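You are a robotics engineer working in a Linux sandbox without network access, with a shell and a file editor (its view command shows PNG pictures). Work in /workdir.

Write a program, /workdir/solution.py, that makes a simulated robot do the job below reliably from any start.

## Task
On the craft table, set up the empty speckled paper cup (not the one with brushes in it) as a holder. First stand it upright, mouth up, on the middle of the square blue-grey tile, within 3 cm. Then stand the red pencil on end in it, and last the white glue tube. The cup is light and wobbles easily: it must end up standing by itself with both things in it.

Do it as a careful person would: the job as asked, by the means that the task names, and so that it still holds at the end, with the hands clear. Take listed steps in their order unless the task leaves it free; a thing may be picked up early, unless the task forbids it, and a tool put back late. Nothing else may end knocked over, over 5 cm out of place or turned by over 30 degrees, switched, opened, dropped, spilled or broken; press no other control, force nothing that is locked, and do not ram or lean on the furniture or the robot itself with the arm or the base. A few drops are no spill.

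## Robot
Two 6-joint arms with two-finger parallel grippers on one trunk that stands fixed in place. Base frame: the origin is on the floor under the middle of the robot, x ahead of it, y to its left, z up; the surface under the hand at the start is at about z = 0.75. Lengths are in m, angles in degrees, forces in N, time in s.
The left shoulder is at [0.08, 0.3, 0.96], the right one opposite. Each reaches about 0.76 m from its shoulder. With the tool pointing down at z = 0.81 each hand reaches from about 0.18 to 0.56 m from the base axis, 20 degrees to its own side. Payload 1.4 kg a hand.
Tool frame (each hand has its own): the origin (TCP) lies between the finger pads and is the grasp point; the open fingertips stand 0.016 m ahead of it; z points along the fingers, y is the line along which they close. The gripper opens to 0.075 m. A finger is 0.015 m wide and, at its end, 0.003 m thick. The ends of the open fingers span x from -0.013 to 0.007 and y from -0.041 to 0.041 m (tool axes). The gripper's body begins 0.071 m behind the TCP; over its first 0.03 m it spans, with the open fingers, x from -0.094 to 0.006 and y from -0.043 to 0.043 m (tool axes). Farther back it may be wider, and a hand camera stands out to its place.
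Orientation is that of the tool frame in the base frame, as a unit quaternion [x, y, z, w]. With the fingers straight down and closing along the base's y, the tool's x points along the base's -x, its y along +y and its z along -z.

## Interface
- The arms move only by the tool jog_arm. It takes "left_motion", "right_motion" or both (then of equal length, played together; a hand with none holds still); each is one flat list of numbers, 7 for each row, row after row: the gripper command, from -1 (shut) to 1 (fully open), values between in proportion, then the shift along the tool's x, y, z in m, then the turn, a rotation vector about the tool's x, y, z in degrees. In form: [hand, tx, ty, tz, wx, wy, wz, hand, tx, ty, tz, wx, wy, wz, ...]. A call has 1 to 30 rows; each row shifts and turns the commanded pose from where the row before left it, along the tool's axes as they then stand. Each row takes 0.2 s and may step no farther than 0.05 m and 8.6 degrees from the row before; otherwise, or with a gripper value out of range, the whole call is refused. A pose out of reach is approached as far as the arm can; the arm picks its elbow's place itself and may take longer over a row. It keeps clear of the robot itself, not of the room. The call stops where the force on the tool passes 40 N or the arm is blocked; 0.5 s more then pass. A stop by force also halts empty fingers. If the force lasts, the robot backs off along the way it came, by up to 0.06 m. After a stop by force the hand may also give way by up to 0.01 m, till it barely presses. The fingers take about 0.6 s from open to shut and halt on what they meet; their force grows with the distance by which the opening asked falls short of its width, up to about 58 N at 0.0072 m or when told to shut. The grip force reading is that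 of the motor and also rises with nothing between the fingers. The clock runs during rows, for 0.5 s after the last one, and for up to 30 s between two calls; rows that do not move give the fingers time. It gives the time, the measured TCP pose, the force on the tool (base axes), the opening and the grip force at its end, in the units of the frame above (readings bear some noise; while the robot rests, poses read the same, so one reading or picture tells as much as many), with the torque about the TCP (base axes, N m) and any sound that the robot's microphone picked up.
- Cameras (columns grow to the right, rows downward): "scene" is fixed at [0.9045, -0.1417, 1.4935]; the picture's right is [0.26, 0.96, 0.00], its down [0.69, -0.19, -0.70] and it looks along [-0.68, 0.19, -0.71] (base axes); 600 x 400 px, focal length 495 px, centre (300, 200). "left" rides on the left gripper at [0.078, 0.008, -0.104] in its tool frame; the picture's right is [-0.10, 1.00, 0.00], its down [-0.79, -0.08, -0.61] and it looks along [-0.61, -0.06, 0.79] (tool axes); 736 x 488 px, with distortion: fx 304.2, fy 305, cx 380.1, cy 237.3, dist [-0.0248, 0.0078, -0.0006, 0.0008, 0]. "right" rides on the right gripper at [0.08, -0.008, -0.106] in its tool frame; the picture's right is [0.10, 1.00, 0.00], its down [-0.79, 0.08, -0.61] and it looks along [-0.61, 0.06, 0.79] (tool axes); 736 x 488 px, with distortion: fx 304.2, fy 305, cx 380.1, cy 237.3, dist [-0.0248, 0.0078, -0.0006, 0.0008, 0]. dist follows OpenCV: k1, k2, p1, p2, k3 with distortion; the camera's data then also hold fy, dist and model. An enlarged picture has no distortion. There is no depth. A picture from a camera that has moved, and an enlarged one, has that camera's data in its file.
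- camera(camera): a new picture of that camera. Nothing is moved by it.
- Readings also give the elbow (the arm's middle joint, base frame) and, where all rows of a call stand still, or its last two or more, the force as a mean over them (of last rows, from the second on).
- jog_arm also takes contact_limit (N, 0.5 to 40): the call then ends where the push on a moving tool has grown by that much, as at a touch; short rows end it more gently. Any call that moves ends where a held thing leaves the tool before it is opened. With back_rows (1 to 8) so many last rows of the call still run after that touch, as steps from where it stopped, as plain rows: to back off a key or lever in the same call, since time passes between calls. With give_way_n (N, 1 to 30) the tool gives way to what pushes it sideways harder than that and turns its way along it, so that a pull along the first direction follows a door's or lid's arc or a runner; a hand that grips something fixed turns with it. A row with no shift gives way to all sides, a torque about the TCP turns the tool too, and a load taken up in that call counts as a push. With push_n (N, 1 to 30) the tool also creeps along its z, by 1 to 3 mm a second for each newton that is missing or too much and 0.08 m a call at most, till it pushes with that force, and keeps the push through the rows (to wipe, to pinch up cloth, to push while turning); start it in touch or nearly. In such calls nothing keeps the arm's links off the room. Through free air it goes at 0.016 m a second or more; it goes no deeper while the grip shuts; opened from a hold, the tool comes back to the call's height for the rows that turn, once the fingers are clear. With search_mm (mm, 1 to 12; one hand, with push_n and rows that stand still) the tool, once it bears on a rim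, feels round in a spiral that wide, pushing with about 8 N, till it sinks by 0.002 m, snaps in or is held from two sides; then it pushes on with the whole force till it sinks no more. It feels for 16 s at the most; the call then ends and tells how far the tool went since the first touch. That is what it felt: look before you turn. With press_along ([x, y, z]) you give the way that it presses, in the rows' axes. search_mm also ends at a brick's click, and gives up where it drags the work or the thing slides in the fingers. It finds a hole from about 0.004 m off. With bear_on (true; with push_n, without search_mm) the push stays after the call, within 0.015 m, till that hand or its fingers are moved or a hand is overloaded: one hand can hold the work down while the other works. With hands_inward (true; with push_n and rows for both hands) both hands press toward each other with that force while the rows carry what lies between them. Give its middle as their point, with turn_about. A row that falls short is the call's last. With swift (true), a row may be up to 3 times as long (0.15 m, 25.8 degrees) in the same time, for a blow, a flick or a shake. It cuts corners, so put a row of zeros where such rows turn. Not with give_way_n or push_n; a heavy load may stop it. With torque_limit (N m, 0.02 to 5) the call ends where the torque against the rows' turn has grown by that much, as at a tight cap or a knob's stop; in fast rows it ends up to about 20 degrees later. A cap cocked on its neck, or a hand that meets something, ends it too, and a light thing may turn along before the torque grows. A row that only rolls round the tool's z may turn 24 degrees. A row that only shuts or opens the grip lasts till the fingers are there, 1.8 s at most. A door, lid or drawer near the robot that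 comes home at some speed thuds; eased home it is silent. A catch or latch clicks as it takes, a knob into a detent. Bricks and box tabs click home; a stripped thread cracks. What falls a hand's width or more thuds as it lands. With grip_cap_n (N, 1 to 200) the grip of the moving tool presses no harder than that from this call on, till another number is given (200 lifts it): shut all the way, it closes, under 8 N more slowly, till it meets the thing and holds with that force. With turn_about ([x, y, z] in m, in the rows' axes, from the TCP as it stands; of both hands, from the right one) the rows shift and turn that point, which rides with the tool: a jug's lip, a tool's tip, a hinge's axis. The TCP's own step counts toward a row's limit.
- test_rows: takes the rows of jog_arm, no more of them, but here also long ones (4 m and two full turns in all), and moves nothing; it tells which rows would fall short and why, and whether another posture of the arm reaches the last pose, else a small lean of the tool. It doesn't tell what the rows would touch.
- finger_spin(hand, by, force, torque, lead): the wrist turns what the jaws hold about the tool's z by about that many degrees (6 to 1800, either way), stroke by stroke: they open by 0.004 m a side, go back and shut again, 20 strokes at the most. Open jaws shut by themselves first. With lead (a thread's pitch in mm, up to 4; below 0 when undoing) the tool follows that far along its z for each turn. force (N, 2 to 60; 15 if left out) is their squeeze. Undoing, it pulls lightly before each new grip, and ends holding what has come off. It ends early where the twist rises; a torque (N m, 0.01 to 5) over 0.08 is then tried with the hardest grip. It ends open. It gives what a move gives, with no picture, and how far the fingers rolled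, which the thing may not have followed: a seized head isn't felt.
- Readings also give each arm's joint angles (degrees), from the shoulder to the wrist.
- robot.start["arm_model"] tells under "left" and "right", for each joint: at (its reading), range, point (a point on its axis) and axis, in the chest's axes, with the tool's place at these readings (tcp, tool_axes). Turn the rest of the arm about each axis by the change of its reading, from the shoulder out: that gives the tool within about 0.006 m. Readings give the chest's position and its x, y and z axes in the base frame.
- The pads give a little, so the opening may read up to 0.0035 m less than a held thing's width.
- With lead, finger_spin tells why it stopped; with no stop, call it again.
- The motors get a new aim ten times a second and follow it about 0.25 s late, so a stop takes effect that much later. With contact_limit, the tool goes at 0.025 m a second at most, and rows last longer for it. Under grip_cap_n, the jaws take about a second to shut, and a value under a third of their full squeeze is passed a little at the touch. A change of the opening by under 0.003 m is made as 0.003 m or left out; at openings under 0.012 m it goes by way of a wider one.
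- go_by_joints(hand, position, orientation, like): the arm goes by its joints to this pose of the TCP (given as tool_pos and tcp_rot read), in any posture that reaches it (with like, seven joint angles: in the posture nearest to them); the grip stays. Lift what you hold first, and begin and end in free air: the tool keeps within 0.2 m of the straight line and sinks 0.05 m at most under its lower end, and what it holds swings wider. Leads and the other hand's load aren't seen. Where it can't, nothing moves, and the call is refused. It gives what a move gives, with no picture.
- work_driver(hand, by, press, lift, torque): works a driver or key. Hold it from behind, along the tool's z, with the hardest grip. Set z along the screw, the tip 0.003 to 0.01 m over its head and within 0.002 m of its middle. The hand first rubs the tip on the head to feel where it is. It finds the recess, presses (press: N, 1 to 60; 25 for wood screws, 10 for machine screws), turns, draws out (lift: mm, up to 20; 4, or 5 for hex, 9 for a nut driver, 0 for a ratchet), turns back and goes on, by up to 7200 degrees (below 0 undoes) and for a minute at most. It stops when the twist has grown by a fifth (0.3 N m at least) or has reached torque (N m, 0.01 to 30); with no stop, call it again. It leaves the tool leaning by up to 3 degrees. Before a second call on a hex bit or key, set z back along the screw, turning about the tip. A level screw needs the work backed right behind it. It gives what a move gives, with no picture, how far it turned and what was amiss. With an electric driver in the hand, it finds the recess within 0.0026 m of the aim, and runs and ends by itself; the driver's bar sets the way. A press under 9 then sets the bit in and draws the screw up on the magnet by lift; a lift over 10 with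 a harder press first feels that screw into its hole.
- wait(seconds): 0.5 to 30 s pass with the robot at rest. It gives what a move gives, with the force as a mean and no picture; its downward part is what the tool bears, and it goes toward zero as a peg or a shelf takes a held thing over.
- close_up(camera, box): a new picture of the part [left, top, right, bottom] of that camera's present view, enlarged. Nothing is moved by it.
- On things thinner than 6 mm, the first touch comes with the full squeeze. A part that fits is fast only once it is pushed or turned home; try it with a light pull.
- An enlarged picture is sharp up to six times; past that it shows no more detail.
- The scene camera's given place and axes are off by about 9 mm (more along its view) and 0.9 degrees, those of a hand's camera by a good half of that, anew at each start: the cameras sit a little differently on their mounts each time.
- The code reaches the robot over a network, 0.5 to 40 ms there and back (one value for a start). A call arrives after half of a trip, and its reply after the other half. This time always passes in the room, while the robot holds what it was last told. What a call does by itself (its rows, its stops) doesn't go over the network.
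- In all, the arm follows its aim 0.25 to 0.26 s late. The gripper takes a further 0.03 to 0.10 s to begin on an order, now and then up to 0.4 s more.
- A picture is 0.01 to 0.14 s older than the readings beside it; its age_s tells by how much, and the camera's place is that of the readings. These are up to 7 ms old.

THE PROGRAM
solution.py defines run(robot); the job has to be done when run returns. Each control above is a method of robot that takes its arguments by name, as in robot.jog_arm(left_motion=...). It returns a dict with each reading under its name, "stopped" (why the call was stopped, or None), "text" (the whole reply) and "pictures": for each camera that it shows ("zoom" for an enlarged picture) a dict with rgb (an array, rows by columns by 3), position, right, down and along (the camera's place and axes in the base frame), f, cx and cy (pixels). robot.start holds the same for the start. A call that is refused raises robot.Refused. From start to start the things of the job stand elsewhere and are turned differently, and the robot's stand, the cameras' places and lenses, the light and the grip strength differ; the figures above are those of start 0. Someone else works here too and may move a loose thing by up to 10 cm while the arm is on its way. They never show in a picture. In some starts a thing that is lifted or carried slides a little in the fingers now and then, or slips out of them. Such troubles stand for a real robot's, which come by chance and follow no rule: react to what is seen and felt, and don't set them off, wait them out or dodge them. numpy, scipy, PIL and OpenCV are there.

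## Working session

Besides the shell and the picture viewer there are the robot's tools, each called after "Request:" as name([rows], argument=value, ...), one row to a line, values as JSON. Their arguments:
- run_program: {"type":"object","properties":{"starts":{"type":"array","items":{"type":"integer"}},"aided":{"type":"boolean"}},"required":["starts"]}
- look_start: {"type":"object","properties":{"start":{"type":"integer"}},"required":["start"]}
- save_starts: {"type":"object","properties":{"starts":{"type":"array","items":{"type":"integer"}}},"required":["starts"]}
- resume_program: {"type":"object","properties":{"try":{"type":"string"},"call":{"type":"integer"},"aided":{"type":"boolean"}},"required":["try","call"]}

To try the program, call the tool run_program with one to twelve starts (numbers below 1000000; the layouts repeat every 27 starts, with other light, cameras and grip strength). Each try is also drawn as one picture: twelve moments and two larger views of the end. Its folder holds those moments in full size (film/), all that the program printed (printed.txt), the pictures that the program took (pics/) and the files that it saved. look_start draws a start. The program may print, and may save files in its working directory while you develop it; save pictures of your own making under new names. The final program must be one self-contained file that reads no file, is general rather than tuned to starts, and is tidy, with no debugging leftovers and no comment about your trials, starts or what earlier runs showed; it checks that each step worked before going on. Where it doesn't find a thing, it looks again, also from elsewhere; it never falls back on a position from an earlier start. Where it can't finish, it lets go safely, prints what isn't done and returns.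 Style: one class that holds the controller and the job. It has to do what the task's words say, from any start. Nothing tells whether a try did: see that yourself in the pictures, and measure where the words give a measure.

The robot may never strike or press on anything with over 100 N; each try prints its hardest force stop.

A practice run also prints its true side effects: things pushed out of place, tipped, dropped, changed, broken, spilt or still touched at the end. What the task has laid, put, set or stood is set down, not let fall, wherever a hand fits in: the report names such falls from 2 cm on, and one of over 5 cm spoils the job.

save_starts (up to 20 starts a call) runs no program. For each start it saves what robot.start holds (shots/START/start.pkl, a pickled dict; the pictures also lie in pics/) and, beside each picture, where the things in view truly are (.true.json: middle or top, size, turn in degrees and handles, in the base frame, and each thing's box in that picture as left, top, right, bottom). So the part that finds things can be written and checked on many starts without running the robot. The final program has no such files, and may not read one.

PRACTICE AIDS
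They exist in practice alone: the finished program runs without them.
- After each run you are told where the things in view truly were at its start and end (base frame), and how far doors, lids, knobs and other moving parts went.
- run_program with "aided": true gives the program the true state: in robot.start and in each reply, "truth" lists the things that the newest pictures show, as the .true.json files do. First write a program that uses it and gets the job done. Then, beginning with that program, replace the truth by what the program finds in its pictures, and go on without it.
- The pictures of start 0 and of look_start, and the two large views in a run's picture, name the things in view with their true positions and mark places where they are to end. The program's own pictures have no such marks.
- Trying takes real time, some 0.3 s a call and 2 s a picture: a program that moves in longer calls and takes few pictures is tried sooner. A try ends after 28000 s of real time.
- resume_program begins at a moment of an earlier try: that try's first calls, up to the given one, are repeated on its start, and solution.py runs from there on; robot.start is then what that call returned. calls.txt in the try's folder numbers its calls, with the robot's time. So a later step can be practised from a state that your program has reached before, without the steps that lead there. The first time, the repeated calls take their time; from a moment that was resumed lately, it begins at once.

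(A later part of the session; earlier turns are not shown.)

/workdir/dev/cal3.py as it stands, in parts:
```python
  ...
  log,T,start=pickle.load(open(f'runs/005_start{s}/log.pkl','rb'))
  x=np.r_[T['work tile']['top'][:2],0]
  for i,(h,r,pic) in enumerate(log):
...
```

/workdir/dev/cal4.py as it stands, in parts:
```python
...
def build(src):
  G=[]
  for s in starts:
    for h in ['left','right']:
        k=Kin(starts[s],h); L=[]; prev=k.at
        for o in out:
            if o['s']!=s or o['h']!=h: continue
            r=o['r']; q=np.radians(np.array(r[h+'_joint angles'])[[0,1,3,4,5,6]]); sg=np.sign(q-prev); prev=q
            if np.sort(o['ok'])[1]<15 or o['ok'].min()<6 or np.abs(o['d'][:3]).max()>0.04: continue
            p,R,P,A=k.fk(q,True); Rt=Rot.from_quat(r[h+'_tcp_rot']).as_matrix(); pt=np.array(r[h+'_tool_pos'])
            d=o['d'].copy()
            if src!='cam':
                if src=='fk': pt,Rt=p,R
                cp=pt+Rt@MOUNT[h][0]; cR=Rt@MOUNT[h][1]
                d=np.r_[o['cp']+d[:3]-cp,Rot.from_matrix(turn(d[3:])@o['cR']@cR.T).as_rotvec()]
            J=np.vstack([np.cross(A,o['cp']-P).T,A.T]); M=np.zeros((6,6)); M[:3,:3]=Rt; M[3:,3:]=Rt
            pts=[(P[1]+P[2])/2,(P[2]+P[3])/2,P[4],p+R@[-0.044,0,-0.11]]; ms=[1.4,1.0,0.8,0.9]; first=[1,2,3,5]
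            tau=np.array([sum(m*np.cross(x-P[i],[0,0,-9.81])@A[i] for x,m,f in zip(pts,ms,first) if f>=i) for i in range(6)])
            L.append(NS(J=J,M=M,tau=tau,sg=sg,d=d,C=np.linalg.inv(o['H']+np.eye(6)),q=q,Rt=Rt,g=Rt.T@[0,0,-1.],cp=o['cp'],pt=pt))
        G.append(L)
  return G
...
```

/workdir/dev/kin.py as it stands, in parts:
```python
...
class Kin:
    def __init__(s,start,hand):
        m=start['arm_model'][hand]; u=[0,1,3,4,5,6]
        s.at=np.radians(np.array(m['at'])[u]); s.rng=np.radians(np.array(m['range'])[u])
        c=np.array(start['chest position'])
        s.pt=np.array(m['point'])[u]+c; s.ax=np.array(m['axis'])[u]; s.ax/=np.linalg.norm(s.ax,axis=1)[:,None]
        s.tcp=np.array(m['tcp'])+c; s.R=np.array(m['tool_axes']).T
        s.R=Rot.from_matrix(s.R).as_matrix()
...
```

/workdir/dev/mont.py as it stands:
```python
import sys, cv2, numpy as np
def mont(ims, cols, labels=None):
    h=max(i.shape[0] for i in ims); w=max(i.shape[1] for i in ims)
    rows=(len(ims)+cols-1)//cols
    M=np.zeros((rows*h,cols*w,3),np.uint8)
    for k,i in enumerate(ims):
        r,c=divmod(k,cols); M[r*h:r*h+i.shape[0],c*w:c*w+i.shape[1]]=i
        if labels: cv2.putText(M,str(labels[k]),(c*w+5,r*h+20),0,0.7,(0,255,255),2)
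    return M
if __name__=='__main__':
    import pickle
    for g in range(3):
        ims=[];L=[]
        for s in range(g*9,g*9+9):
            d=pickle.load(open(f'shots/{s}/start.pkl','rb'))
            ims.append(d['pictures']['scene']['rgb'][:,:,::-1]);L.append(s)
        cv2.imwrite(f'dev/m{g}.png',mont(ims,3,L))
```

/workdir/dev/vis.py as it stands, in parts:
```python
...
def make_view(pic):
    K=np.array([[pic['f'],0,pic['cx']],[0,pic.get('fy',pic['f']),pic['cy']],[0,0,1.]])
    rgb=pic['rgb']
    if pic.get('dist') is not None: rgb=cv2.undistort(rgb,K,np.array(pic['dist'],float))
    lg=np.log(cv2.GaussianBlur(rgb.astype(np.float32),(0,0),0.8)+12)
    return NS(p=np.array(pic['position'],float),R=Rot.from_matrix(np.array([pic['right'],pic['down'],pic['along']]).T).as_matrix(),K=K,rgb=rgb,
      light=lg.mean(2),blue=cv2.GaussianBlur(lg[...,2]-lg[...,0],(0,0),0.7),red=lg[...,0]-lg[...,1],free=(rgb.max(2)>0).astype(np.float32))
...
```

View /workdir/dev/m0.png

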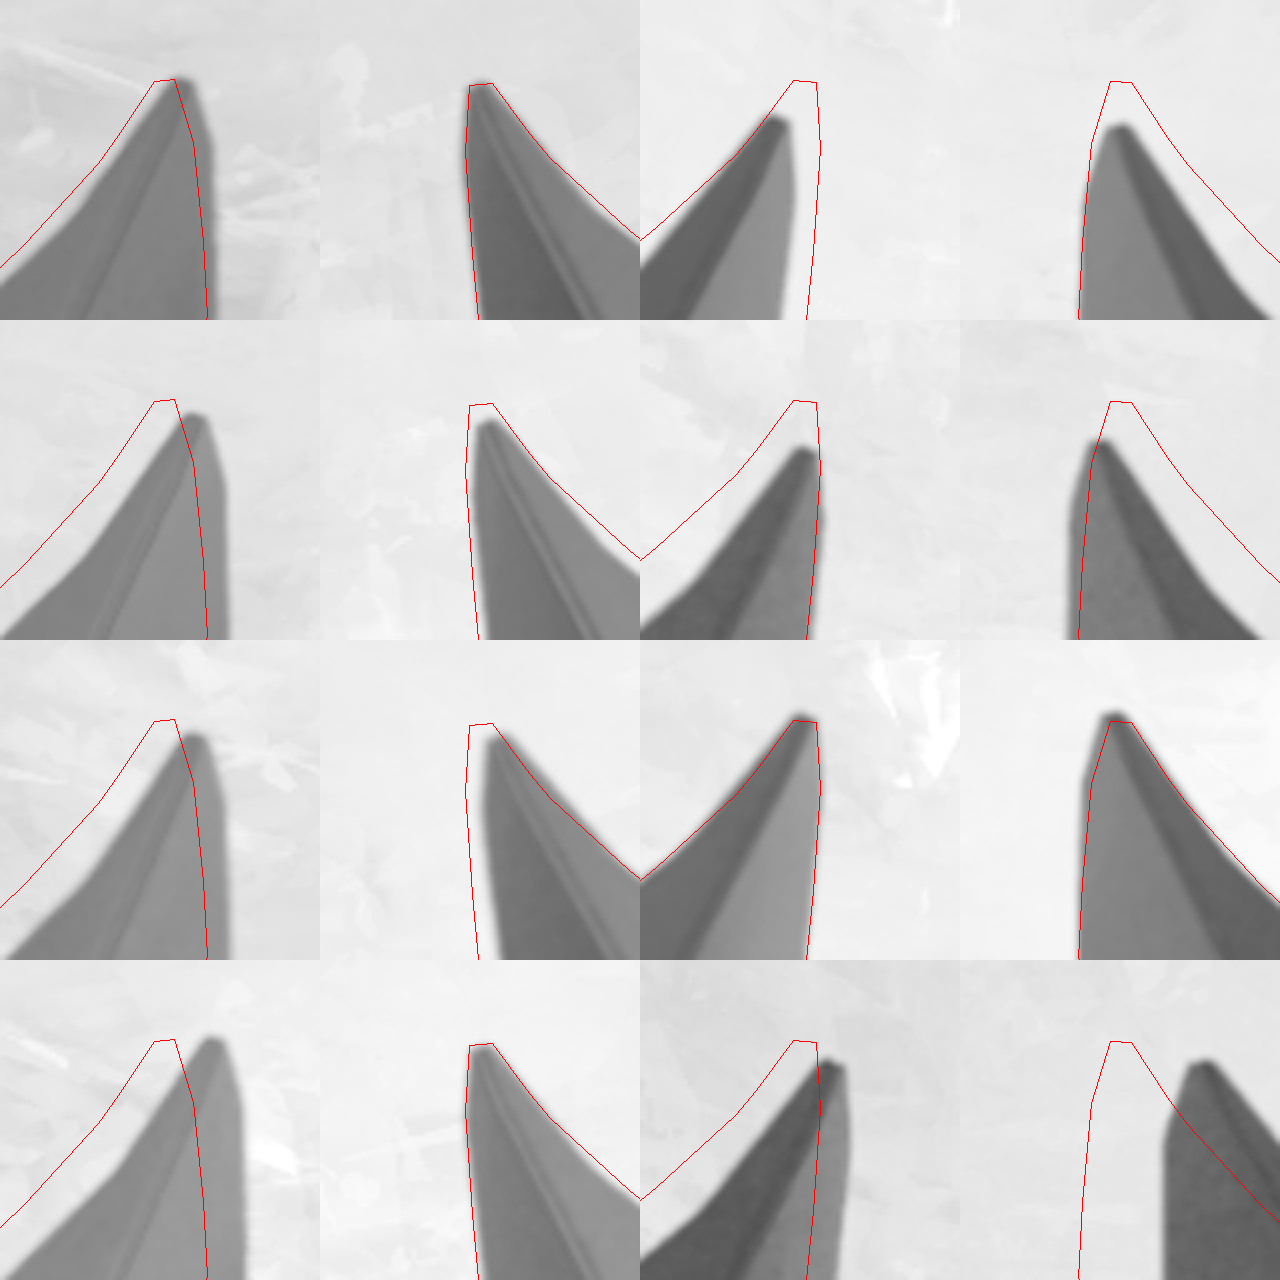

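```bash
cd /workdir; cat > dev/p1.py <<'EOF'
"""Stand the speckled paper cup on the tile, then the pencil and the glue tube in the cup.

Poses are 4 x 4 matrices, lengths metres, angles degrees (rotation vectors and joints: radians).
"""
from types import SimpleNamespace

import cv2
import numpy as np
from scipy import ndimage
from scipy.optimize import least_squares
from scipy.spatial.transform import Rotation

X, Y, Z = np.eye(3)
DEGREE = np.pi / 180
HANDS = ("left", "right")
JOINTS = [0, 1, 3, 4, 5, 6]  # those of the seven readings that move

TABLE = 0.75
TILE_SIDE, TILE_THICK = 0.15, 0.006

OPEN = 0.075
# A hand camera's place and rotation vector in the tool frame.
MOUNT = {"left": ([0.0797, 0.008, -0.106], [-28.46, -31.41, 91.77]),
         "right": ([0.0797, -0.008, -0.106], [-30.53, -27.73, 81.10])}
# A finger's edges as (x, thickness, z) in the tool frame: along its back to the tip, then along its flare.
FINGER = np.array([[7, 24, -56], [7, 19, -37], [7, 14, -25], [7, 9, -13], [7, 5, 0], [7, 2.5, 16], [7, 0, 16],
                   [-2, 0, 16], [-12, 0, 9], [-19, 0, 3], [-29, 0, -13], [-39, 0, -28], [-90, 0, -50]]) / 1000
# Expected errors: of an arm's six joints, its base, its camera's place and turn; of the scene camera.
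ARM_SPREAD = np.r_[np.array([0.3, 0.3, 0.3, 3.5, 2, 2]) * DEGREE, 0.002, 0.002, 0.003,
                   0.005, 0.005, 0.007, np.full(3, 0.5 * DEGREE)]
SCENE_SPREAD = np.r_[0.008, 0.008, 0.015, np.full(3, 0.8 * DEGREE)]
SAG = np.array([0, 0.7, 0, 3.5, 2.6, 0]) * DEGREE  # each joint's give per metre of the hand's lever


# ---------------------------------------------------------------- geometry

def unit(vector):
    return vector / (np.linalg.norm(vector, axis=-1, keepdims=True) + 1e-12)


def shift(vector):
    vector = np.asarray(vector, float)
    pose = np.zeros(vector.shape[:-1] + (4, 4)) + np.eye(4)
    pose[..., :3, 3] = vector
    return pose


def turn(vector):
    vector = np.asarray(vector, float)
    pose = np.zeros(vector.shape[:-1] + (4, 4)) + np.eye(4)
    pose[..., :3, :3] = Rotation.from_rotvec(vector.reshape(-1, 3)).as_matrix().reshape(vector.shape + (3,))
    return pose


def about(axis, degrees):
    return turn(np.radians(degrees)[..., None] * axis)


def nudge(six):
    return shift(six[..., :3]) @ turn(six[..., 3:])


def rotation_vector(pose):
    return Rotation.from_matrix(pose[..., :3, :3].reshape(-1, 3, 3)).as_rotvec().reshape(pose.shape[:-2] + (3,))


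def place(pose):
    return pose[..., :3, 3]


def carry(pose, points):
    """Points (n, 3) given in a pose's frame, in the frame outside it."""
    return points @ np.swapaxes(pose[..., :3, :3], -1, -2) + pose[..., None, :3, 3]


def pointing(position, heading, tilt, roll=0.0):
    """The tool pose that leans from straight down toward a heading, with its camera below."""
    return shift(position) @ about(Z, heading) @ about(Y, 180.0 - tilt) @ about(Z, roll)


def heading_of(vector):
    return np.degrees(np.arctan2(vector[..., 1], vector[..., 0]))


def grid(*axes):
    """Every combination of the values, as one flat array for each axis."""
    return [values.ravel().astype(float) for values in np.meshgrid(*axes, indexing="ij")]


def finger(width, side):
    return (FINGER + Y * width / 2) * [1, side, 1]


# ---------------------------------------------------------------- pictures

def read_picture(picture):
    """A view: an undistorted picture as brightness and two colour ratios, which shadows hardly change."""
    lens = np.array([[picture["f"], 0, picture["cx"]], [0, picture.get("fy", picture["f"]), picture["cy"]], [0, 0, 1.0]])
    rgb = picture["rgb"]
    if picture.get("dist") is not None:
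        rgb = cv2.undistort(rgb, lens, np.array(picture["dist"], float))
    log = np.log(cv2.GaussianBlur(rgb.astype(np.float32), (0, 0), 0.8) + 12)
    return SimpleNamespace(lens=lens, rgb=rgb, light=log.mean(2), red=log[..., 0] - log[..., 1],
                           blue=cv2.GaussianBlur(log[..., 2] - log[..., 0], (0, 0), 0.7))


def project(lens, eye, points):
    seen = (points - place(eye)) @ eye[:3, :3]
    return seen[..., :2] / np.maximum(seen[..., 2:], 1e-3) * lens.diagonal()[:2] + lens[:2, 2]


def sample(image, pixels):
    return ndimage.map_coordinates(image, [pixels[..., 1], pixels[..., 0]], order=1, cval=np.nan)


def from_above(view, image, xs, ys, z):
    """The image laid out on a level plane; NaN where the camera does not see it."""
    points = np.stack(np.meshgrid(xs, ys, [z], indexing="ij"), -1)[:, :, 0]
    return sample(image + view.hidden, project(view.lens, view.eye, points))


def fingertip_pixels(views, mount):
    """Where a hand's camera sees its two open fingertips."""
    light, lens, tips = np.mean([view.light for view in views], 0), views[0].lens, []
    for side in (-1, 1):
        outline = project(lens, mount, finger(OPEN, side))
        corner = outline[6].round().astype(int) - [20, 10]
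        shape = np.ones((8 * 40, 8 * 40), np.float32)
        cv2.fillPoly(shape, [((outline - corner + 0.5) * 8).astype(np.int32)], 0)
        shape = cv2.GaussianBlur(cv2.resize(shape, (40, 40), interpolation=cv2.INTER_AREA), (0, 0), 1.0)
        window = light[corner[1] - 32:corner[1] + 72, corner[0] - 32:corner[0] + 72]
        match = sum(cv2.matchTemplate(np.gradient(window, axis=axis), np.gradient(shape, axis=axis), cv2.TM_CCORR)
                    for axis in (0, 1))
        best = cv2.minMaxLoc(cv2.resize(match, None, fx=8, fy=8, interpolation=cv2.INTER_CUBIC))[3]
        tips.append(outline[6] + (np.array(best) + 0.5) / 8 - 0.5 - 32)
    return np.array(tips)


def tile_outline(eye):
    """Points round the tile's top with their tangents and outward directions, in its own frame."""
    angle, along = grid(np.arange(4) * 90, np.linspace(-0.068, 0.068, 24))
    outward, tangent = about(Z, angle)[:, :3, 0], about(Z, angle)[:, :3, 1]
    return outward * TILE_SIDE / 2 + tangent * along[:, None], tangent, outward


def tile_edge(view, pose, points, pixels, normal):
    """How much each pixel looks like the edge of the tile's top; its side may show below that."""
    side = (project(view.lens, view.eye, points - Z * TILE_THICK) - project(view.lens, view.eye, points))[:, None]
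    side = np.maximum((side * normal).sum(-1, keepdims=True), 0)
    beyond = sample(view.blue, pixels + (side + 1.2) * normal)
    blue = sample(view.blue, pixels - 1.2 * normal) - beyond
    foot = sample(view.blue, pixels + (side - 1.2) * normal) - beyond
    step = np.abs(sample(view.light, pixels - normal) - sample(view.light, pixels + normal)) * (blue > 0.02)
    with_side = np.minimum(blue, 0.2) + 0.5 * np.clip(foot, -0.1, 0.1) + 0.5 * np.minimum(step, 0.4)
    return np.where(side[..., 0] > 1.5, with_side, np.minimum(blue, 0.4) + 0.3 * step) / 0.05


def find_edges(view, thing, pose, reach):
    """The thing's edges in a view, within reach (pixels) of where the pose puts them."""
    own, tangent, outward = thing.outline(place(np.linalg.inv(pose) @ view.eye))
    middle, ahead, outside = (project(view.lens, view.eye, carry(pose, own + 0.001 * step))
                              for step in (0, tangent, outward))
    normal = unit(ahead - middle)[:, ::-1] * [1, -1]
    normal *= np.sign(((outside - middle) * normal).sum(1, keepdims=True))
    offsets = np.arange(-reach, reach + 0.01, 0.25)
    pixels = middle[:, None] + offsets[:, None] * normal[:, None]
    score = thing.edge(view, pose, carry(pose, own), pixels, normal[:, None]) + sample(view.hidden, pixels)
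    seen = ~np.isnan(score).any(1)
    score = ndimage.uniform_filter1d(np.nan_to_num(score), 3, axis=0)
    best = score.argmax(1)
    good = seen & (score.max(1) > 1) & (best > 0) & (best < len(offsets) - 1)
    return SimpleNamespace(view=view, own=own[good], pixels=pixels[good, best[good]], normal=normal[good],
                           seen=seen.sum(), of=len(seen))


def edge_misses(edges, eye, pose):
    return ((project(edges.view.lens, eye, carry(pose, edges.own)) - edges.pixels) * edges.normal).sum(1)


def fit_outline(views, thing, pose, spread, reaches=(6, 3, 2)):
    """Move a pose, about as far as the spread allows in its own axes, till the outline lies on the edges."""
    change = np.zeros(6)
    for reach in reaches:
        found = [find_edges(view, thing, pose @ nudge(change * spread), reach) for view in views]

        def misses(change):
            return np.concatenate([edge_misses(edges, edges.view.eye, pose @ nudge(change * spread)) for edges in found])

        change = least_squares(lambda change: np.r_[misses(change) * 5 / reach, change], change, loss="cauchy").x
    hits = (np.abs(misses(change)) < 1.2).sum()
    return SimpleNamespace(pose=pose @ nudge(change * spread), edges=found, hits=hits,
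                           share=hits / max(sum(edges.seen for edges in found), 1))


def search_tile(view, xs, ys):
    """The likeliest pose of a blue square on the table, with a score up to 1."""
    blue, light = (from_above(view, image, xs, ys, TABLE + TILE_THICK) for image in (view.blue, view.light))
    cloth = light >= np.nanmedian(light)
    blue = np.clip((blue - np.median(blue[cloth])) / 0.12, 0, 1) * (light > np.median(light[cloth]) - 1)
    ticks = np.arange(-41, 42) * (xs[1] - xs[0])
    around = np.stack(np.meshgrid(ticks, ticks, indexing="ij"), -1)
    scores = []
    for yaw in range(0, 90, 3):
        out = np.abs(around @ about(Z, yaw)[:2, :2]).max(-1) - TILE_SIDE / 2
        inner, outer = (out > -0.018) & (out < 0), (out > 0.002) & (out < 0.014)
        scores.append(cv2.filter2D(np.nan_to_num(blue), -1, inner / inner.sum() - outer / outer.sum(),
                                   borderType=cv2.BORDER_CONSTANT))
    turned, i, j = np.unravel_index(np.argmax(scores), np.shape(scores))
    return shift([xs[i], ys[j], TABLE + TILE_THICK]) @ about(Z, 3 * turned), np.max(scores)


TILE = SimpleNamespace(name="tile", outline=tile_outline, edge=tile_edge)


# ---------------------------------------------------------------- the robot and its job

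class CupHolder:
    """Calibrates the arms and cameras on the tile, then does the job step by step."""

    def __init__(self, robot):
        self.robot, self.reading = robot, robot.start
        self.arms = {hand: self.read_arm(robot.start["arm_model"][hand]) for hand in HANDS}
        self.errors = {"left": np.zeros(15), "right": np.zeros(15), "scene": np.zeros(6)}
        self.opening = dict.fromkeys(HANDS, OPEN)
        self.tile = None

    # ------------------------------------------------------------ kinematics

    def read_arm(self, model):
        chest = shift(self.reading["chest position"])
        return SimpleNamespace(
            home=np.radians(model["at"])[JOINTS], limits=np.radians(model["range"])[JOINTS].T,
            points=carry(chest, np.array(model["point"])[JOINTS]), axes=unit(np.array(model["axis"])[JOINTS]),
            tool=chest @ shift(model["tcp"]) @ turn(Rotation.from_matrix(np.transpose(model["tool_axes"])).as_rotvec()))

    def joints(self, hand):
        return np.radians(self.reading[hand + "_joint angles"])[JOINTS]

    def chain(self, hand, joints):
        """The tool's pose as the motors read it, and each joint's point and axis."""
        arm, link, points, axes = self.arms[hand], shift(np.zeros(joints.shape[:-1] + (3,))), [], []
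        for i, (point, axis) in enumerate(zip(arm.points, arm.axes)):
            points.append(link[..., :3, :3] @ point + place(link))
            axes.append(link[..., :3, :3] @ axis)
            link = link @ shift(point) @ turn(axis * (joints - arm.home)[..., i, None]) @ shift(-point)
        return link @ arm.tool, np.stack(points, -2), np.stack(axes, -2)

    def tool(self, hand, joints=None):
        """The tool's true pose: the readings corrected for the joints' offsets and sag."""
        arm, errors = self.arms[hand], self.errors[hand]
        joints = self.joints(hand) if joints is None else joints
        pose, points, axes = self.chain(hand, joints)
        lever = (np.cross(carry(pose, np.array([[-0.044, 0, -0.11]])) - points, -Z) * axes).sum(-1)
        zeroed = place(arm.tool) - place(self.chain(hand, arm.home + errors[:6] * [0, 0, 0, 1, 1, 1])[0])
        return shift(zeroed + errors[6:9]) @ self.chain(hand, joints + errors[:6] + SAG * lever)[0]

    def solve(self, hand, poses):
        """The joint readings that bring the tool to the poses, and their margin (degrees; below 0 out of reach)."""
        arm = self.arms[hand]
        joints = np.zeros(poses.shape[:-2] + (6,)) + arm.home
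        for step in range(24):
            _, points, axes = self.chain(hand, joints)
            now = self.tool(hand, joints)
            miss = np.concatenate([place(poses) - place(now), 0.2 * rotation_vector(poses @ np.linalg.inv(now))], -1)
            rates = np.concatenate([np.cross(axes, place(now)[..., None, :] - points), 0.2 * axes], -1)
            change = np.linalg.solve(rates @ np.swapaxes(rates, -1, -2) + 2e-4 * np.eye(6), rates @ miss[..., None])[..., 0]
            change /= np.maximum(np.abs(change).max(-1, keepdims=True) / 0.4, 1)
            joints = np.clip(joints + change, *arm.limits)
        margin = np.minimum(joints - arm.limits[0], arm.limits[1] - joints).min(-1) / DEGREE
        return joints, np.where(np.linalg.norm(miss, axis=-1) < 0.001, margin, -1)

    def mount(self, hand):
        position, degrees = MOUNT[hand]
        return shift(position) @ nudge(self.errors[hand][9:]) @ turn(np.radians(degrees))

    def eye(self, view):
        if view.camera == "scene":
            return view.given @ nudge(self.errors["scene"])
        return self.tool(view.camera, view.joints) @ self.mount(view.camera)

    # ------------------------------------------------------------ looking

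    def make_view(self, camera, picture):
        view = read_picture(picture)
        view.camera, view.given = camera, shift(picture["position"])
        view.given[:3, :3] = Rotation.from_matrix(np.transpose([picture[k] for k in ("right", "down", "along")])).as_matrix()
        covered = (view.rgb.max(2) == 0).astype(np.uint8)
        if camera in HANDS:
            view.joints = self.joints(camera)
            edges = [finger(self.reading[camera + "_width"], side) for side in (-1, 1)]
            palm = np.array([[x, y, -0.05] for x, y in ((0.007, -0.06), (0.007, 0.06), (-0.09, 0.06), (-0.09, -0.06))])
            own = np.zeros_like(covered)
            for part in edges + [palm]:
                cv2.fillPoly(own, [project(view.lens, self.mount(camera), part).astype(np.int32)], 1)
            own[int(project(view.lens, self.mount(camera), palm)[:2, 1].max()):] = 1
            covered |= cv2.distanceTransform(1 - own, cv2.DIST_L2, 3) < (4 if self.errors[camera].any() else 24)
        view.hidden = np.where(covered, np.nan, 0).astype(np.float32)
        view.eye = self.eye(view)
        return view

    def adjust(self, sightings, tips):
        """Find the errors of the arms and cameras that best explain the tile's edges and the fingertips."""
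        spread = np.r_[ARM_SPREAD, ARM_SPREAD, SCENE_SPREAD, 0.05, 0.05, 0.2]
        guess = self.tile

        def misses(scaled):
            values = scaled * spread
            self.errors = {"left": values[:15], "right": values[15:30], "scene": values[30:36]}
            self.tile = guess @ shift([*values[36:38], 0]) @ turn(Z * values[38])
            of_tile = [edge_misses(edges, self.eye(edges.view), self.tile) for edges in sightings]
            of_tips = [(project(lens, self.mount(hand), np.array([finger(OPEN, side)[6] for side in (-1, 1)]))
                        - pixels).ravel() for hand, (lens, pixels) in tips.items()]
            return of_tile, np.concatenate([part / 2 for part in of_tile] + [part * 2 for part in of_tips] + [scaled])

        scaled = least_squares(lambda scaled: misses(scaled)[1], np.zeros(len(spread))).x
        scaled = least_squares(lambda scaled: misses(scaled)[1], scaled, loss="soft_l1", f_scale=2).x
        return max(np.median(np.abs(part)) for part in misses(scaled)[0])
EOF
cat > dev/t1.py <<'EOF'
import sys,pickle,time; sys.path.insert(0,'dev')
from p1 import *
np.set_printoptions(precision=1,suppress=True,linewidth=170)
FREE=np.r_[[.03]*3,[.12]*3]
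for s in [1,12,19,23]:
    log,T,start=pickle.load(open(f'runs/005_start{s}/log.pkl','rb'))
    start=pickle.load(open(f'shots/{s}/start.pkl','rb'))
    J=CupHolder(SimpleNamespace(start=start))
    t0=time.time()
    sv=J.make_view('scene',start['pictures']['scene'])
    tile,sc=search_tile(sv,np.arange(.15,.8,.003),np.arange(-.45,.45,.003))
    f=fit_outline([sv],TILE,tile,np.r_[.01,.01,.01,.02,.02,.1]); J.tile=tile
    print(s,'scene',place(tile)*1e3,sc,f.share,f.hits,time.time()-t0)
    E=[f.edges[0]];F=[]
    for i,(h,r,pic) in enumerate(log):
        J.reading=r; v=J.make_view(h,pic); c=place(tile)
        p,sc=search_tile(v,c[0]+np.arange(-.2,.2,.003),c[1]+np.arange(-.2,.2,.003))
        k=np.round((heading_of(tile[:3,0])-heading_of(p[:3,0]))/90); p=p@about(Z,90*k)
        f=fit_outline([v],TILE,p,FREE,(14,10,6,3,2)); F.append(f)
        if s==1: print(i,h,round(float(sc),2),f.hits,round(f.share,2),place(J.tool(h))*1e3,np.degrees(J.joints(h)))
    pickle.dump((E,F,tile),open(f'dev/t1_{s}.pkl','wb'))
EOF
python3 dev/t1.py
```

```text
1 scene [444. -18. 756.] 0.9238088 0.9270833333333334 89 0.12529897689819336
0 left 0.82 93 0.97 [323.9 222.9 947.4] [ 6.8 15.7 96.7 75.6 82.1 31.4]
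1 left 0.82 89 0.93 [495.8 239.2 946.8] [  2.5  29.6  75.   58.4  66.4 -37.4]
2 left 0.73 66 0.94 [442.4 229.2 954.3] [ 11.3  29.8  71.5  72.3  86.6 -20.2]
3 left 0.64 77 0.97 [308.5  15.4 865.3] [ 53.3  37.2  81.6  63.7  91.1 -35.9]
4 left 0.56 58 0.94 [336.4 278.  965.4] [  2.9  -5.7 112.7  56.   81.1 -23.7]
5 left 0.42 62 0.71 [383.7 114.1 806.4] [ 28.   15.4 141.9 -21.1  88.1   9. ]
6 left 0.85 92 0.96 [355.3 -15.5 958.7] [45.4 27.6 74.2 62.7 97.7 50.6]
7 left 0.71 81 1.0 [333.1  29.4 907.5] [45.  27.9 85.  58.5 91.4  3.2]
8 left 0.71 74 0.96 [471.6 188.4 965.7] [ 15.1  28.6  70.7  68.7  76.9 -59.4]
9 left 0.67 82 1.0 [318.8  90.1 920.3] [ 38.7   8.3 108.6  45.9  85.8 -13.1]
10 left 0.81 90 0.94 [ 447.3  222.1 1007.3] [  4.7  18.1  77.9  73.4  59.6 -85.2]
11 left 0.83 87 0.97 [344.6 204.8 956.3] [ 5.7 18.8 91.8 76.9 76.4 40.2]
12 left 0.84 93 0.97 [402.5 177.6 982.6] [ 19.2   7.8  95.8  54.4  80.8 -32.5]
13 left 0.76 80 0.99 [427.  157.6 931. ] [ 19.9  24.   85.1  69.1  72.3 -99.8]
14 left 0.39 53 0.91 [399.6 251.7 809.7] [  -5.2   21.2  125.3   26.9   47.9 -100. ]
15 left 0.6 78 0.96 [427.7 171.1 829.4] [   7.    28.7  108.1   39.7   46.4 -102.2]
16 left 0.39 29 0.41 [400.8 146.3 816.5] [ 15.1  18.2 129.3   4.4  57.6 -51.6]
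17 left 0.34 37 0.64 [409.4 254.2 853.6] [ -4.    9.5 130.3  18.   51.3 -77.8]
18 left 0.5 60 0.79 [441.   99.  817.3] [ 22.7  27.3 113.5   7.5  72.3 -16.4]
19 left 0.51 82 0.91 [370.3 147.2 850.2] [ 26.3   8.  129.1  14.2  95.5  20.9]
20 left 0.58 78 0.95 [371.  231.6 871.5] [  0.5   7.5 124.8  29.9  58.  -36.3]
21 left 0.8 84 1.0 [355.7  27.6 971.6] [32.8 30.3 69.7 79.9 80.8 78. ]
22 right 0.76 82 0.98 [ 389.8 -123.2  879.6] [ 26.4  16.  109.5  33.2  90.1  15.6]
23 right 0.59 88 0.92 [ 369.  -260.3  920.4] [ -6.3  13.3 105.9  63.   50.4 -73.9]
24 right 0.86 88 0.99 [320.7  40.3 994.6] [50.7 34.  55.6 79.4 96.1 45.8]
25 right 0.41 56 0.98 [ 464.  -255.6  904.6] [  1.7  13.7 109.3  31.   66.3 -58.9]
26 right 0.73 88 1.0 [ 366.8 -103.4  876.4] [ 28.2  10.5 118.6  31.9  66.2 -74.4]
27 right 0.68 76 1.0 [ 388.3 -108.9  973.6] [  40.    21.    82.4   76.9   97.6 -101.2]
28 right 0.8 85 0.98 [382.2 -39.7 949.6] [35.  40.7 55.7 83.4 91.3 46.8]
29 right 0.58 73 1.0 [ 441.6 -252.   918.1] [  0.1  18.4  97.7  53.   59.8 -72.9]
30 right 0.61 78 0.99 [ 291.5 -171.8  946.6] [ 25.2 -10.4 121.5  50.2  76.  -32.4]
31 right 0.68 90 1.0 [374.  -96.9 861. ] [ 26.9  14.  118.9  24.4  64.6 -54.3]
32 right 0.81 78 0.98 [329.5  33.1 939.9] [51.5 34.3 67.6 66.9 97.7 25.2]
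33 right 0.73 81 1.0 [470.6 -86.4 912.5] [ 28.2  38.7  66.7  63.3  79.1 -59.7]
34 right 0.66 73 0.96 [ 317.1 -125.1  921.9] [ 30.8   8.4 107.9  53.3  91.2  29.8]
35 right 0.72 57 1.0 [426.  -12.7 869.1] [ 40.2  46.1  63.9  61.4  85.4 -43.6]
36 right 0.88 94 0.98 [ 353.4 -168.2 1013.1] [23.4  8.7 86.5 73.1 96.4 31.3]
37 right 0.69 79 1.0 [ 430.6 -219.1  918.7] [  6.2  24.8  87.7  67.9  61.6 -88.7]
38 right 0.73 96 1.0 [ 329.7 -232.5  995.6] [  4.8 -14.2 115.6  57.1  61.8 -61. ]
39 right 0.69 82 1.0 [ 409.2 -248.   974.5] [  2.5   7.1  98.7  59.4  63.7 -69.6]
40 right 0.51 86 0.9 [ 443.  -261.4  854.7] [  1.1  11.4 127.5   6.   71.6 -30.9]
41 right 0.74 75 0.96 [412.8  23.7 903.6] [ 36.3  47.1  55.8  77.3  86.7 104.9]
42 right 0.67 96 1.0 [ 322.3 -246.5  995.9] [ -3.1 -19.3 121.5  54.1  53.4 -63.2]
43 right 0.79 91 1.0 [ 509.5 -210.2 1009.2] [  8.2  32.6  55.7  75.4  67.9 -68.2]
12 scene [429.   0. 756.] 0.73950934 0.8333333333333334 80 0.09938573837280273
19 scene [453.   6. 756.] 0.80742383 0.90625 87 0.09918928146362305
23 scene [444. -54. 756.] 0.8608211 0.9375 90 0.09756898880004883
```

```bash
cd /workdir; cat > dev/t2.py <<'EOF'
import sys,pickle,time; sys.path.insert(0,'dev')
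from p1 import *
np.set_printoptions(precision=1,suppress=True,linewidth=190)
rng=np.random.default_rng(0)
for s in [1,12,19,23]:
    T=pickle.load(open(f'runs/005_start{s}/log.pkl','rb'))[1]
    start=pickle.load(open(f'shots/{s}/start.pkl','rb'))
    E,F,tile=pickle.load(open(f'dev/t1_{s}.pkl','rb'))
    G={h:[f.edges[0] for f in F if f.edges[0].view.camera==h and f.hits>65 and f.share>.85] for h in HANDS}
    def cal(n):
        J=CupHolder(SimpleNamespace(start=start)); J.tile=tile
        S={h:[G[h][i] for i in rng.permutation(len(G[h]))[:n]] for h in HANDS}
        tips={h:(S[h][0].view.lens,fingertip_pixels([e.view for e in S[h]],J.mount(h))) for h in HANDS}
        t0=time.time(); w=J.adjust(E+S['left']+S['right'],tips)
        res=[np.sqrt(np.mean(edge_misses(e,J.eye(e.view),J.tile)**2)) for h in HANDS for e in G[h]]
        return J,w,np.array(res),time.time()-t0,tips
    J0,w,res,t,tips=cal(99)
    print(s,'all',round(w,2),res.mean().round(2),res.max().round(2),round(t,1),'tile',(place(J0.tile)-T['work tile']['top'])*1e3,heading_of(J0.tile[:3,0]).round(1))
    for h in HANDS: e=J0.errors[h]; print('  ',h,np.degrees(e[:6]),e[6:12]*1e3,np.degrees(e[12:]),tips[h][1].ravel())
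    print('  scene',J0.errors['scene'][:3]*1e3,np.degrees(J0.errors['scene'][3:]))
    W={'left':[pointing([.45,.2,.766],-15,0),pointing([.6,.06,.855],-25,50),pointing([.42,0,.89],-40,70)],'right':[pointing([.44,-.15,.766],20,10),pointing([.42,0,.88],40,65)]}
    for n in [3,3,3,4,4]:
        J,w,res,t,tips=cal(n); o=''
        for h in HANDS:
            for q in J0.solve(h,np.array(W[h]))[0]:
                A=J0.tile@np.linalg.inv(J.tile)@J.tool(h,q); B=J0.tool(h,q); o+=f' {(place(A)-place(B))*1e3}{np.linalg.norm(rotation_vector(A@np.linalg.inv(B)))/DEGREE:.1f}'
        print('  ',n,round(w,2),res.mean().round(2),res.max().round(2),round(t,1),o)
EOF
python3 dev/t2.py
```

```text
1 all 1.6 0.84 1.43 6.8 tile [-2.   0.4  0. ] 0.1
   left [ 0.  -0.3 -0.1 -2.5 -0.1  0.3] [-0.5  1.4 -1.5  2.8 -0.3 -6.2] [ 0.1 -0.   0. ] [303.5 207.  459.4 194.3]
   right [-0.2 -0.4  0.2 -2.1 -0.8 -4.3] [ 0.9 -1.7  1.5  2.3  0.8  6.6] [-0.1 -0.6 -0.4] [293.6 202.7 460.6 218.6]
  scene [  2.2 -10.2  -2.1] [ 0.8  0.5 -0.5]
   3 0.44 1.47 4.14 1.2  [-3.5 -1.6  2.6]0.4 [-3.  -1.5  1.8]0.4 [-3.  -1.   2.2]0.4 [-1.8 -0.1  2.8]0.5 [-1.5  0.2  3. ]0.4
   3 0.43 2.09 4.66 1.1  [-1.5 -3.   0.9]0.7 [-2.2 -4.2  1. ]0.3 [-2.6 -2.8  1.5]0.2 [-2.  -0.9  0.7]0.5 [-0.7 -0.4  0.6]0.4
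   3 0.45 1.34 3.08 1.1  [ 1.  -0.3  1.7]0.1 [-0.2 -1.6  1.6]0.4 [-0.9  0.2  2.1]0.6 [-1.3  1.6  0.7]0.6 [0.4 2.3 0.7]0.8
   4 0.37 1.58 5.25 1.7  [-3.8 -1.2  4.9]0.7 [-2.6 -0.5  5.1]1.0 [-2.1 -1.7  5.8]1.1 [-1.1  1.5  0.2]0.3 [-1.2  2.1  0.3]0.1
   4 0.69 1.49 3.22 1.4  [-1.4  2.   0.2]0.4 [-0.8  2.6  0.4]0.1 [-0.2  0.8  0.9]0.1 [2.  2.3 2.9]0.2 [0.7 2.4 2.1]0.6
12 all 1.71 0.98 1.74 6.9 tile [-2.2 -1.8  0. ] -0.1
   left [-0.1 -0.6 -0.4  1.  -1.9 -1.2] [-1.7 -1.6 -3.2  3.9 -1.  -6. ] [0.3 0.2 0.1] [306.7 211.  461.8 198.3]
   right [-1.  -0.3  0.5 -0.9 -3.9  1.6] [ 1.9  1.5  2.3  7.6  0.7 -2.1] [-0.2 -0.2  0.6] [300.9 206.4 456.3 218.2]
  scene [ 1.9 -2.8  0.2] [0.3 0.  0.5]
   3 0.55 2.07 7.11 1.1  [-0.3 -0.   0.4]0.1 [-1.2 -1.4  0.7]0.5 [-2.5  0.5  2.7]0.6 [-0.2  3.   1.5]0.8 [-0.9  4.  -0.8]0.3
   3 0.47 1.76 5.13 1.2  [-5.1 -0.6  2.5]0.6 [-4.2 -0.9  1.1]0.6 [-4.1 -0.3  3. ]0.6 [0.3 2.5 1.7]0.4 [-1.4  3.4  1.8]0.5
   3 0.48 1.97 4.96 1.2  [-0.8 -0.9 -0.9]0.4 [ 0.2 -0.9 -1.3]0.5 [ 0.1 -1.1  0.9]0.5 [-1.8  0.1  1.3]1.2 [-2.8  1.3  3. ]1.0
   4 0.75 1.29 3.45 1.5  [-0.1 -1.5  1.7]0.5 [-0.6 -2.1  1.5]0.4 [-0.7 -1.3  1.3]0.4 [2.3 0.6 0.5]0.4 [ 2.9  1.7 -1.1]0.4
   4 0.5 1.35 3.24 1.4  [-2.6  1.1  1.4]0.2 [-1.3  1.9  1.6]0.5 [-1.3  1.   3.2]0.6 [3.5 1.2 0.9]0.4 [ 3.5  2.2 -0.2]0.6
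19 all 1.67 0.86 1.8 6.1 tile [-1.6  2.7  0. ] 0.4
   left [ 0.  -0.2  0.5 -1.5 -0.1 -1.2] [ 2.1  3.1  4.9  4.1 -3.4 -3.4] [-0.5 -0.1  0.2] [306.7 211.3 464.4 197.1]
   right [ 0.9 -0.7  0.2  7.1  0.3  0.6] [-2.1 -2.9  3.3  1.8 -0.  -3. ] [-0.2 -0.4  0.3] [300.3 192.7 459.7 205.4]
  scene [-1.4 -0.9 -3. ] [-0.5  0.1 -0.3]
   3 0.42 1.87 5.1 1.2  [-0.7 -3.8  2.1]0.6 [-1.  -3.9  2.3]0.6 [ 0.  -4.8  0.5]0.6 [-1.8 -1.1 -1.4]0.2 [-1.  -0.7 -0.2]0.4
   3 0.44 1.69 5.88 1.2  [-1.1 -2.3 -0.3]0.8 [-1.3 -2.1  0.9]0.9 [-0.6 -3.3 -0.6]0.9 [-1.5 -1.1  2.1]0.5 [-0.5 -0.5  3.3]0.6
   3 0.36 1.29 3.51 1.1  [-1.3 -1.1  1.5]0.3 [-0.6 -0.2  2.1]0.6 [ 0.7 -2.8  0.9]0.7 [ 0.1 -2.   2.5]0.4 [ 1.5 -1.5  2.7]0.2
   4 0.53 1.14 3.31 1.5  [-1.5  1.1  0.4]0.6 [-1.2  1.9  2. ]0.7 [-0.4 -0.8  1.5]0.7 [-1.  -1.   3.3]0.3 [ 0.2 -0.4  3.8]0.3
   4 0.69 1.6 4.21 1.5  [-2.8 -0.9 -1.2]1.0 [-2.1  0.1  0.7]1.1 [-1.5 -2.5  0.7]1.2 [-0.1  0.8 -1.8]0.4 [-1.1  1.4 -0.9]0.4
23 all 1.77 0.76 1.58 7.6 tile [-0.6  0.4  0. ] 0.4
   left [ 0.  -0.1  0.2 -2.2  1.2  3.4] [  0.3   0.4   4.    8.9  -2.  -12.1] [ 0.2 -0.5 -0.1] [311.4 207.6 460.3 195.2]
   right [-0.  -0.3 -0.2 -0.1 -0.9  1.1] [ 0.3 -0.5  1.3 -3.9 -3.8  8.8] [ 0.2 -0.   1.2] [307.2 199.2 481.6 211.3]
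  scene [ 0.9 -8.7 18.3] [ 0.5  0.1 -0.4]
   3 0.5 1.18 2.65 1.7  [-0.9  0.1  3.8]0.4 [-0.9  0.8  4.8]0.4 [-0.4 -0.5  3.3]0.4 [-0.8  0.7  0.2]0.5 [-3.3  0.2  1.2]0.8
   3 0.52 1.88 4.37 1.1  [-2.3  1.1  2.9]0.8 [-1.9  1.6  3.9]1.0 [-1.1  0.   3.3]1.0 [-1.7  0.9  0.7]0.8 [-3.   1.   2.9]0.8
   3 0.54 3.94 18.19 1.5  [ 0.8 -2.9  1.6]0.6 [-1.  -4.1  3.1]0.7 [-1.6 -3.3  2.3]0.7 [ -7.6 -12.8   8.9]9.1 [ -5.8 -12.3  15.3]9.9
   4 0.52 1.16 3.27 1.9  [ 0.7 -0.5  2.2]0.3 [1.2 0.5 2.9]0.4 [ 1.9 -1.1  1.3]0.4 [ 1.2 -0.2  0.8]0.4 [-0.2 -0.4  1. ]0.6
   4 0.52 1.16 3.08 1.6  [0.5 0.2 4.5]0.4 [1.2 1.1 4.1]0.6 [ 2.5 -0.5  2. ]0.6 [-1.  -0.8  0.9]0.3 [-2.4 -1.2  1.3]0.4
```

```bash
cd /workdir; cat > dev/t3.py <<'EOF'
import sys,pickle,time; sys.path.insert(0,'dev')
import p1
from p1 import *
np.set_printoptions(precision=2,suppress=True,linewidth=190)
for s in [1,12,19,23]:
    T=pickle.load(open(f'runs/005_start{s}/log.pkl','rb'))[1]
    start=pickle.load(open(f'shots/{s}/start.pkl','rb'))
    E,F,tile=pickle.load(open(f'dev/t1_{s}.pkl','rb'))
    G=[f.edges[0] for f in F if f.hits>65 and f.share>.85]
    J=CupHolder(SimpleNamespace(start=start)); tile=shift(T['work tile']['top'])@about(Z,90*np.round(heading_of(tile[:3,0])/90))
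    SAG0=np.array([0, 0.7, 0, 3.5, 2.6, 0]) * DEGREE
    for name,ex in [('none',[]),('tilt',[0,1]),('shape',[2,3,4,5,6]),('sag',[7,8,9,10]),('f',[11,12]),('bias',[13]),('all',list(range(14)))]:
        sp=np.r_[ARM_SPREAD,ARM_SPREAD,.01,.01,.02]; es=np.r_[DEGREE,DEGREE,.01,.01,.01,.05,.05,[2*DEGREE]*4,.02,.02,1]
        def fn(x):
            v=x[:33]*sp; e=np.zeros(14); e[ex]=x[33:]*es[ex]
            J.errors['left']=v[:15];J.errors['right']=v[15:30]
            p1.SAG=SAG0+np.r_[0,e[7:11],0]
            t=tile@shift([*v[30:32],0])@turn([e[0],e[1],v[32]]); out=[]
            for h in HANDS:
                g=[ed for ed in G if ed.view.camera==h]; eyes=J.tool(h,np.array([ed.view.joints for ed in g]))@J.mount(h)
                for ed,eye in zip(g,eyes):
                    x_,y_=(ed.own@tile[:3,:3].T).T[:2]
                    own=np.c_[x_*(1+e[2]+e[5]*y_)+e[4]*y_,y_*(1+e[3]+e[6]*x_),0*x_]@tile[:3,:3]
                    K=ed.view.lens.copy(); K[[0,1],[0,1]]*=1+e[11+HANDS.index(h)]
                    out.append(((project(K,eye,carry(t,own))-ed.pixels)*ed.normal).sum(1)+e[13])
            return np.r_[np.concatenate(out),x]
        R=least_squares(fn,np.zeros(33+len(ex)),loss='soft_l1',f_scale=1.5)
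        r=R.fun[:-len(R.x)]; e=R.x[33:]*es[ex]
        print(s,name,np.sqrt(np.mean(np.minimum(r*r,9))).round(3),e/np.r_[DEGREE,DEGREE,[.01]*5,[DEGREE]*4,.01,.01,1][ex],R.x[30:32]*10)
EOF
python3 dev/t3.py
```

```text
1 none 0.833 [] [-2.76  0.86]
1 tilt 0.72 [-0.44  1.2 ] [-2.41  0.07]
1 shape 0.807 [-0.41  0.36 -0.06 -0.89  0.08] [-2.92  0.87]
1 sag 0.822 [ 0.14 -0.59 -1.41  0.23] [-3.25  0.69]
1 f 0.83 [0.09 0.58] [-2.67  0.88]
1 bias 0.831 [0.1] [-2.54  0.83]
1 all 0.656 [-0.61  1.35 -1.69 -1.74  0.26  0.8   0.18  0.87 -0.11 -4.82 -2.27 -0.92 -0.22  0.66] [-4.39  0.13]
12 none 0.964 [] [-2.85 -2.44]
12 tilt 0.803 [-0.2   1.55] [-2.74 -3.17]
12 shape 0.921 [-0.24  0.8  -0.17 -0.06 -1.58] [-2.76 -2.51]
12 sag 0.947 [0.74 1.37 0.96 2.83] [-3.42 -2.16]
12 f 0.962 [-0.38 -0.04] [-3.   -2.33]
12 bias 0.951 [0.27] [-2.29 -2.67]
12 all 0.752 [-0.2   1.59 -1.26 -1.33 -0.06  0.32 -1.62 -0.43  2.04 -1.57  3.24 -1.38 -0.79  0.75] [-3.44 -2.32]
19 none 0.869 [] [-2.22  2.93]
19 tilt 0.731 [-1.06  0.55] [-2.41  1.62]
19 shape 0.862 [ 0.07  0.25  0.32 -1.82  3.27] [-2.09  3.02]
19 sag 0.841 [ 0.72 -0.76  3.24 -0.28] [-1.57  3.09]
19 f 0.828 [-0.06 -2.28] [-2.49  2.78]
19 bias 0.867 [0.13] [-2.02  2.95]
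19 all 0.678 [-0.98  0.62 -0.97 -1.08  0.64  3.    3.54  0.18 -0.44  0.16 -2.35 -1.47 -2.1   0.61] [-1.81  1.51]
23 none 0.767 [] [-1.96  0.45]
23 tilt 0.64 [-0.42  1.3 ] [-1.75  0.03]
23 shape 0.752 [0.27 0.6  0.07 0.18 0.18] [-1.5   0.33]
23 sag 0.728 [ 1.69 -1.52  0.45 -0.64] [-3.01  0.49]
23 f 0.764 [ 0.35 -0.39] [-2.04  0.43]
23 bias 0.756 [0.25] [-1.43  0.26]
23 all 0.612 [-0.39  1.45 -0.26 -0.62  0.09  1.55  0.23  1.01 -1.1  -0.18  0.56  0.06 -0.44  0.14] [-2.79  0.02]
```

```bash
cd /workdir; cat > dev/t3.py <<'EOF'
import sys,pickle,time; sys.path.insert(0,'dev')
import p1
from p1 import *
np.set_printoptions(precision=1,suppress=True,linewidth=190)
for s in [1,12,19,23]:
    T=pickle.load(open(f'runs/005_start{s}/log.pkl','rb'))[1]
    start=pickle.load(open(f'shots/{s}/start.pkl','rb'))
    E,F,tile=pickle.load(open(f'dev/t1_{s}.pkl','rb'))
    G=[f.edges[0] for f in F if f.hits>65 and f.share>.85]
    J=CupHolder(SimpleNamespace(start=start)); R0=about(Z,90*np.round(heading_of(tile[:3,0])/90))
    sp=np.r_[ARM_SPREAD,ARM_SPREAD,.01,.01,.02]
    def fn(x,ret=False):
        v=x[:33]*sp; e=x[33:].reshape(4,3)*.002
        J.errors['left']=v[:15];J.errors['right']=v[15:30]
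        t=shift(T['work tile']['top'])@shift([*v[30:32],0])@turn([0,0,v[32]]); out=[];info=[]
        for h in HANDS:
            g=[ed for ed in G if ed.view.camera==h]; eyes=J.tool(h,np.array([ed.view.joints for ed in g]))@J.mount(h)
            for ed,eye in zip(g,eyes):
                own=carry(R0,ed.own); k=(np.round(heading_of(own)/90)%4).astype(int); o=about(Z,90*k)[:,:3,0]; al=(own*about(Z,90*k)[:,:3,1]).sum(1)/.075
                own=own+o*e[k,0,None]+Z*(e[k,1]+e[k,2]*al)[:,None]
                out.append(((project(ed.view.lens,eye,carry(t,own))-ed.pixels)*ed.normal).sum(1))
        return np.r_[np.concatenate(out),x]
    R=least_squares(fn,np.zeros(45),loss='soft_l1',f_scale=1.5)
    r=R.fun[:-len(R.x)]
    print(s,np.sqrt(np.mean(np.minimum(r*r,9))).round(3),'+x,+y,-x,-y (out,z,zslope)',*R.x[33:].reshape(4,3)*2)
EOF
python3 dev/t3.py; cat > dev/a.py <<'EOF'
import sys,pickle; sys.path.insert(0,'dev')
from p1 import *
from mont import mont
E,F,tile=pickle.load(open('dev/t1_1.pkl','rb')); ims=[]
for i in [3,19,26,31]:
    f=F[i]; e=f.edges[0]; im=cv2.resize(np.clip(e.view.rgb[:330,100:660,::-1]*1.5,0,255).astype(np.uint8),None,fx=1.6,fy=1.6,interpolation=cv2.INTER_CUBIC)
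    for p in e.pixels[::2]: cv2.circle(im,tuple(((p-[100,0]+.5)*1.6).astype(int)),1,(0,0,255),-1)
    ims.append(im)
cv2.imwrite('dev/m0.png',mont(ims,2))
EOF
python3 dev/a.py
```

```text
1 0.702 +x,+y,-x,-y (out,z,zslope) [ 1. -2. -0.] [-0.3 -1.3  1.5] [-1.7  1.4  0.1] [-0.2  0.  -1.6]
12 0.795 +x,+y,-x,-y (out,z,zslope) [-2.3 -2.4  0.1] [ 0.9 -0.9  1.6] [ 2.1  1.8 -0. ] [-0.8 -0.2 -1.9]
19 0.708 +x,+y,-x,-y (out,z,zslope) [ 0.5 -2.3 -0.6] [-1.  -2.1  1.1] [-0.2 -0.2  0.2] [ 0.5  0.9 -0.8]
23 0.623 +x,+y,-x,-y (out,z,zslope) [-0.2 -2.7 -0.2] [-0.  -1.7  1.6] [ 0.5  1.3 -0. ] [-0.1 -0.6 -1.6]
```

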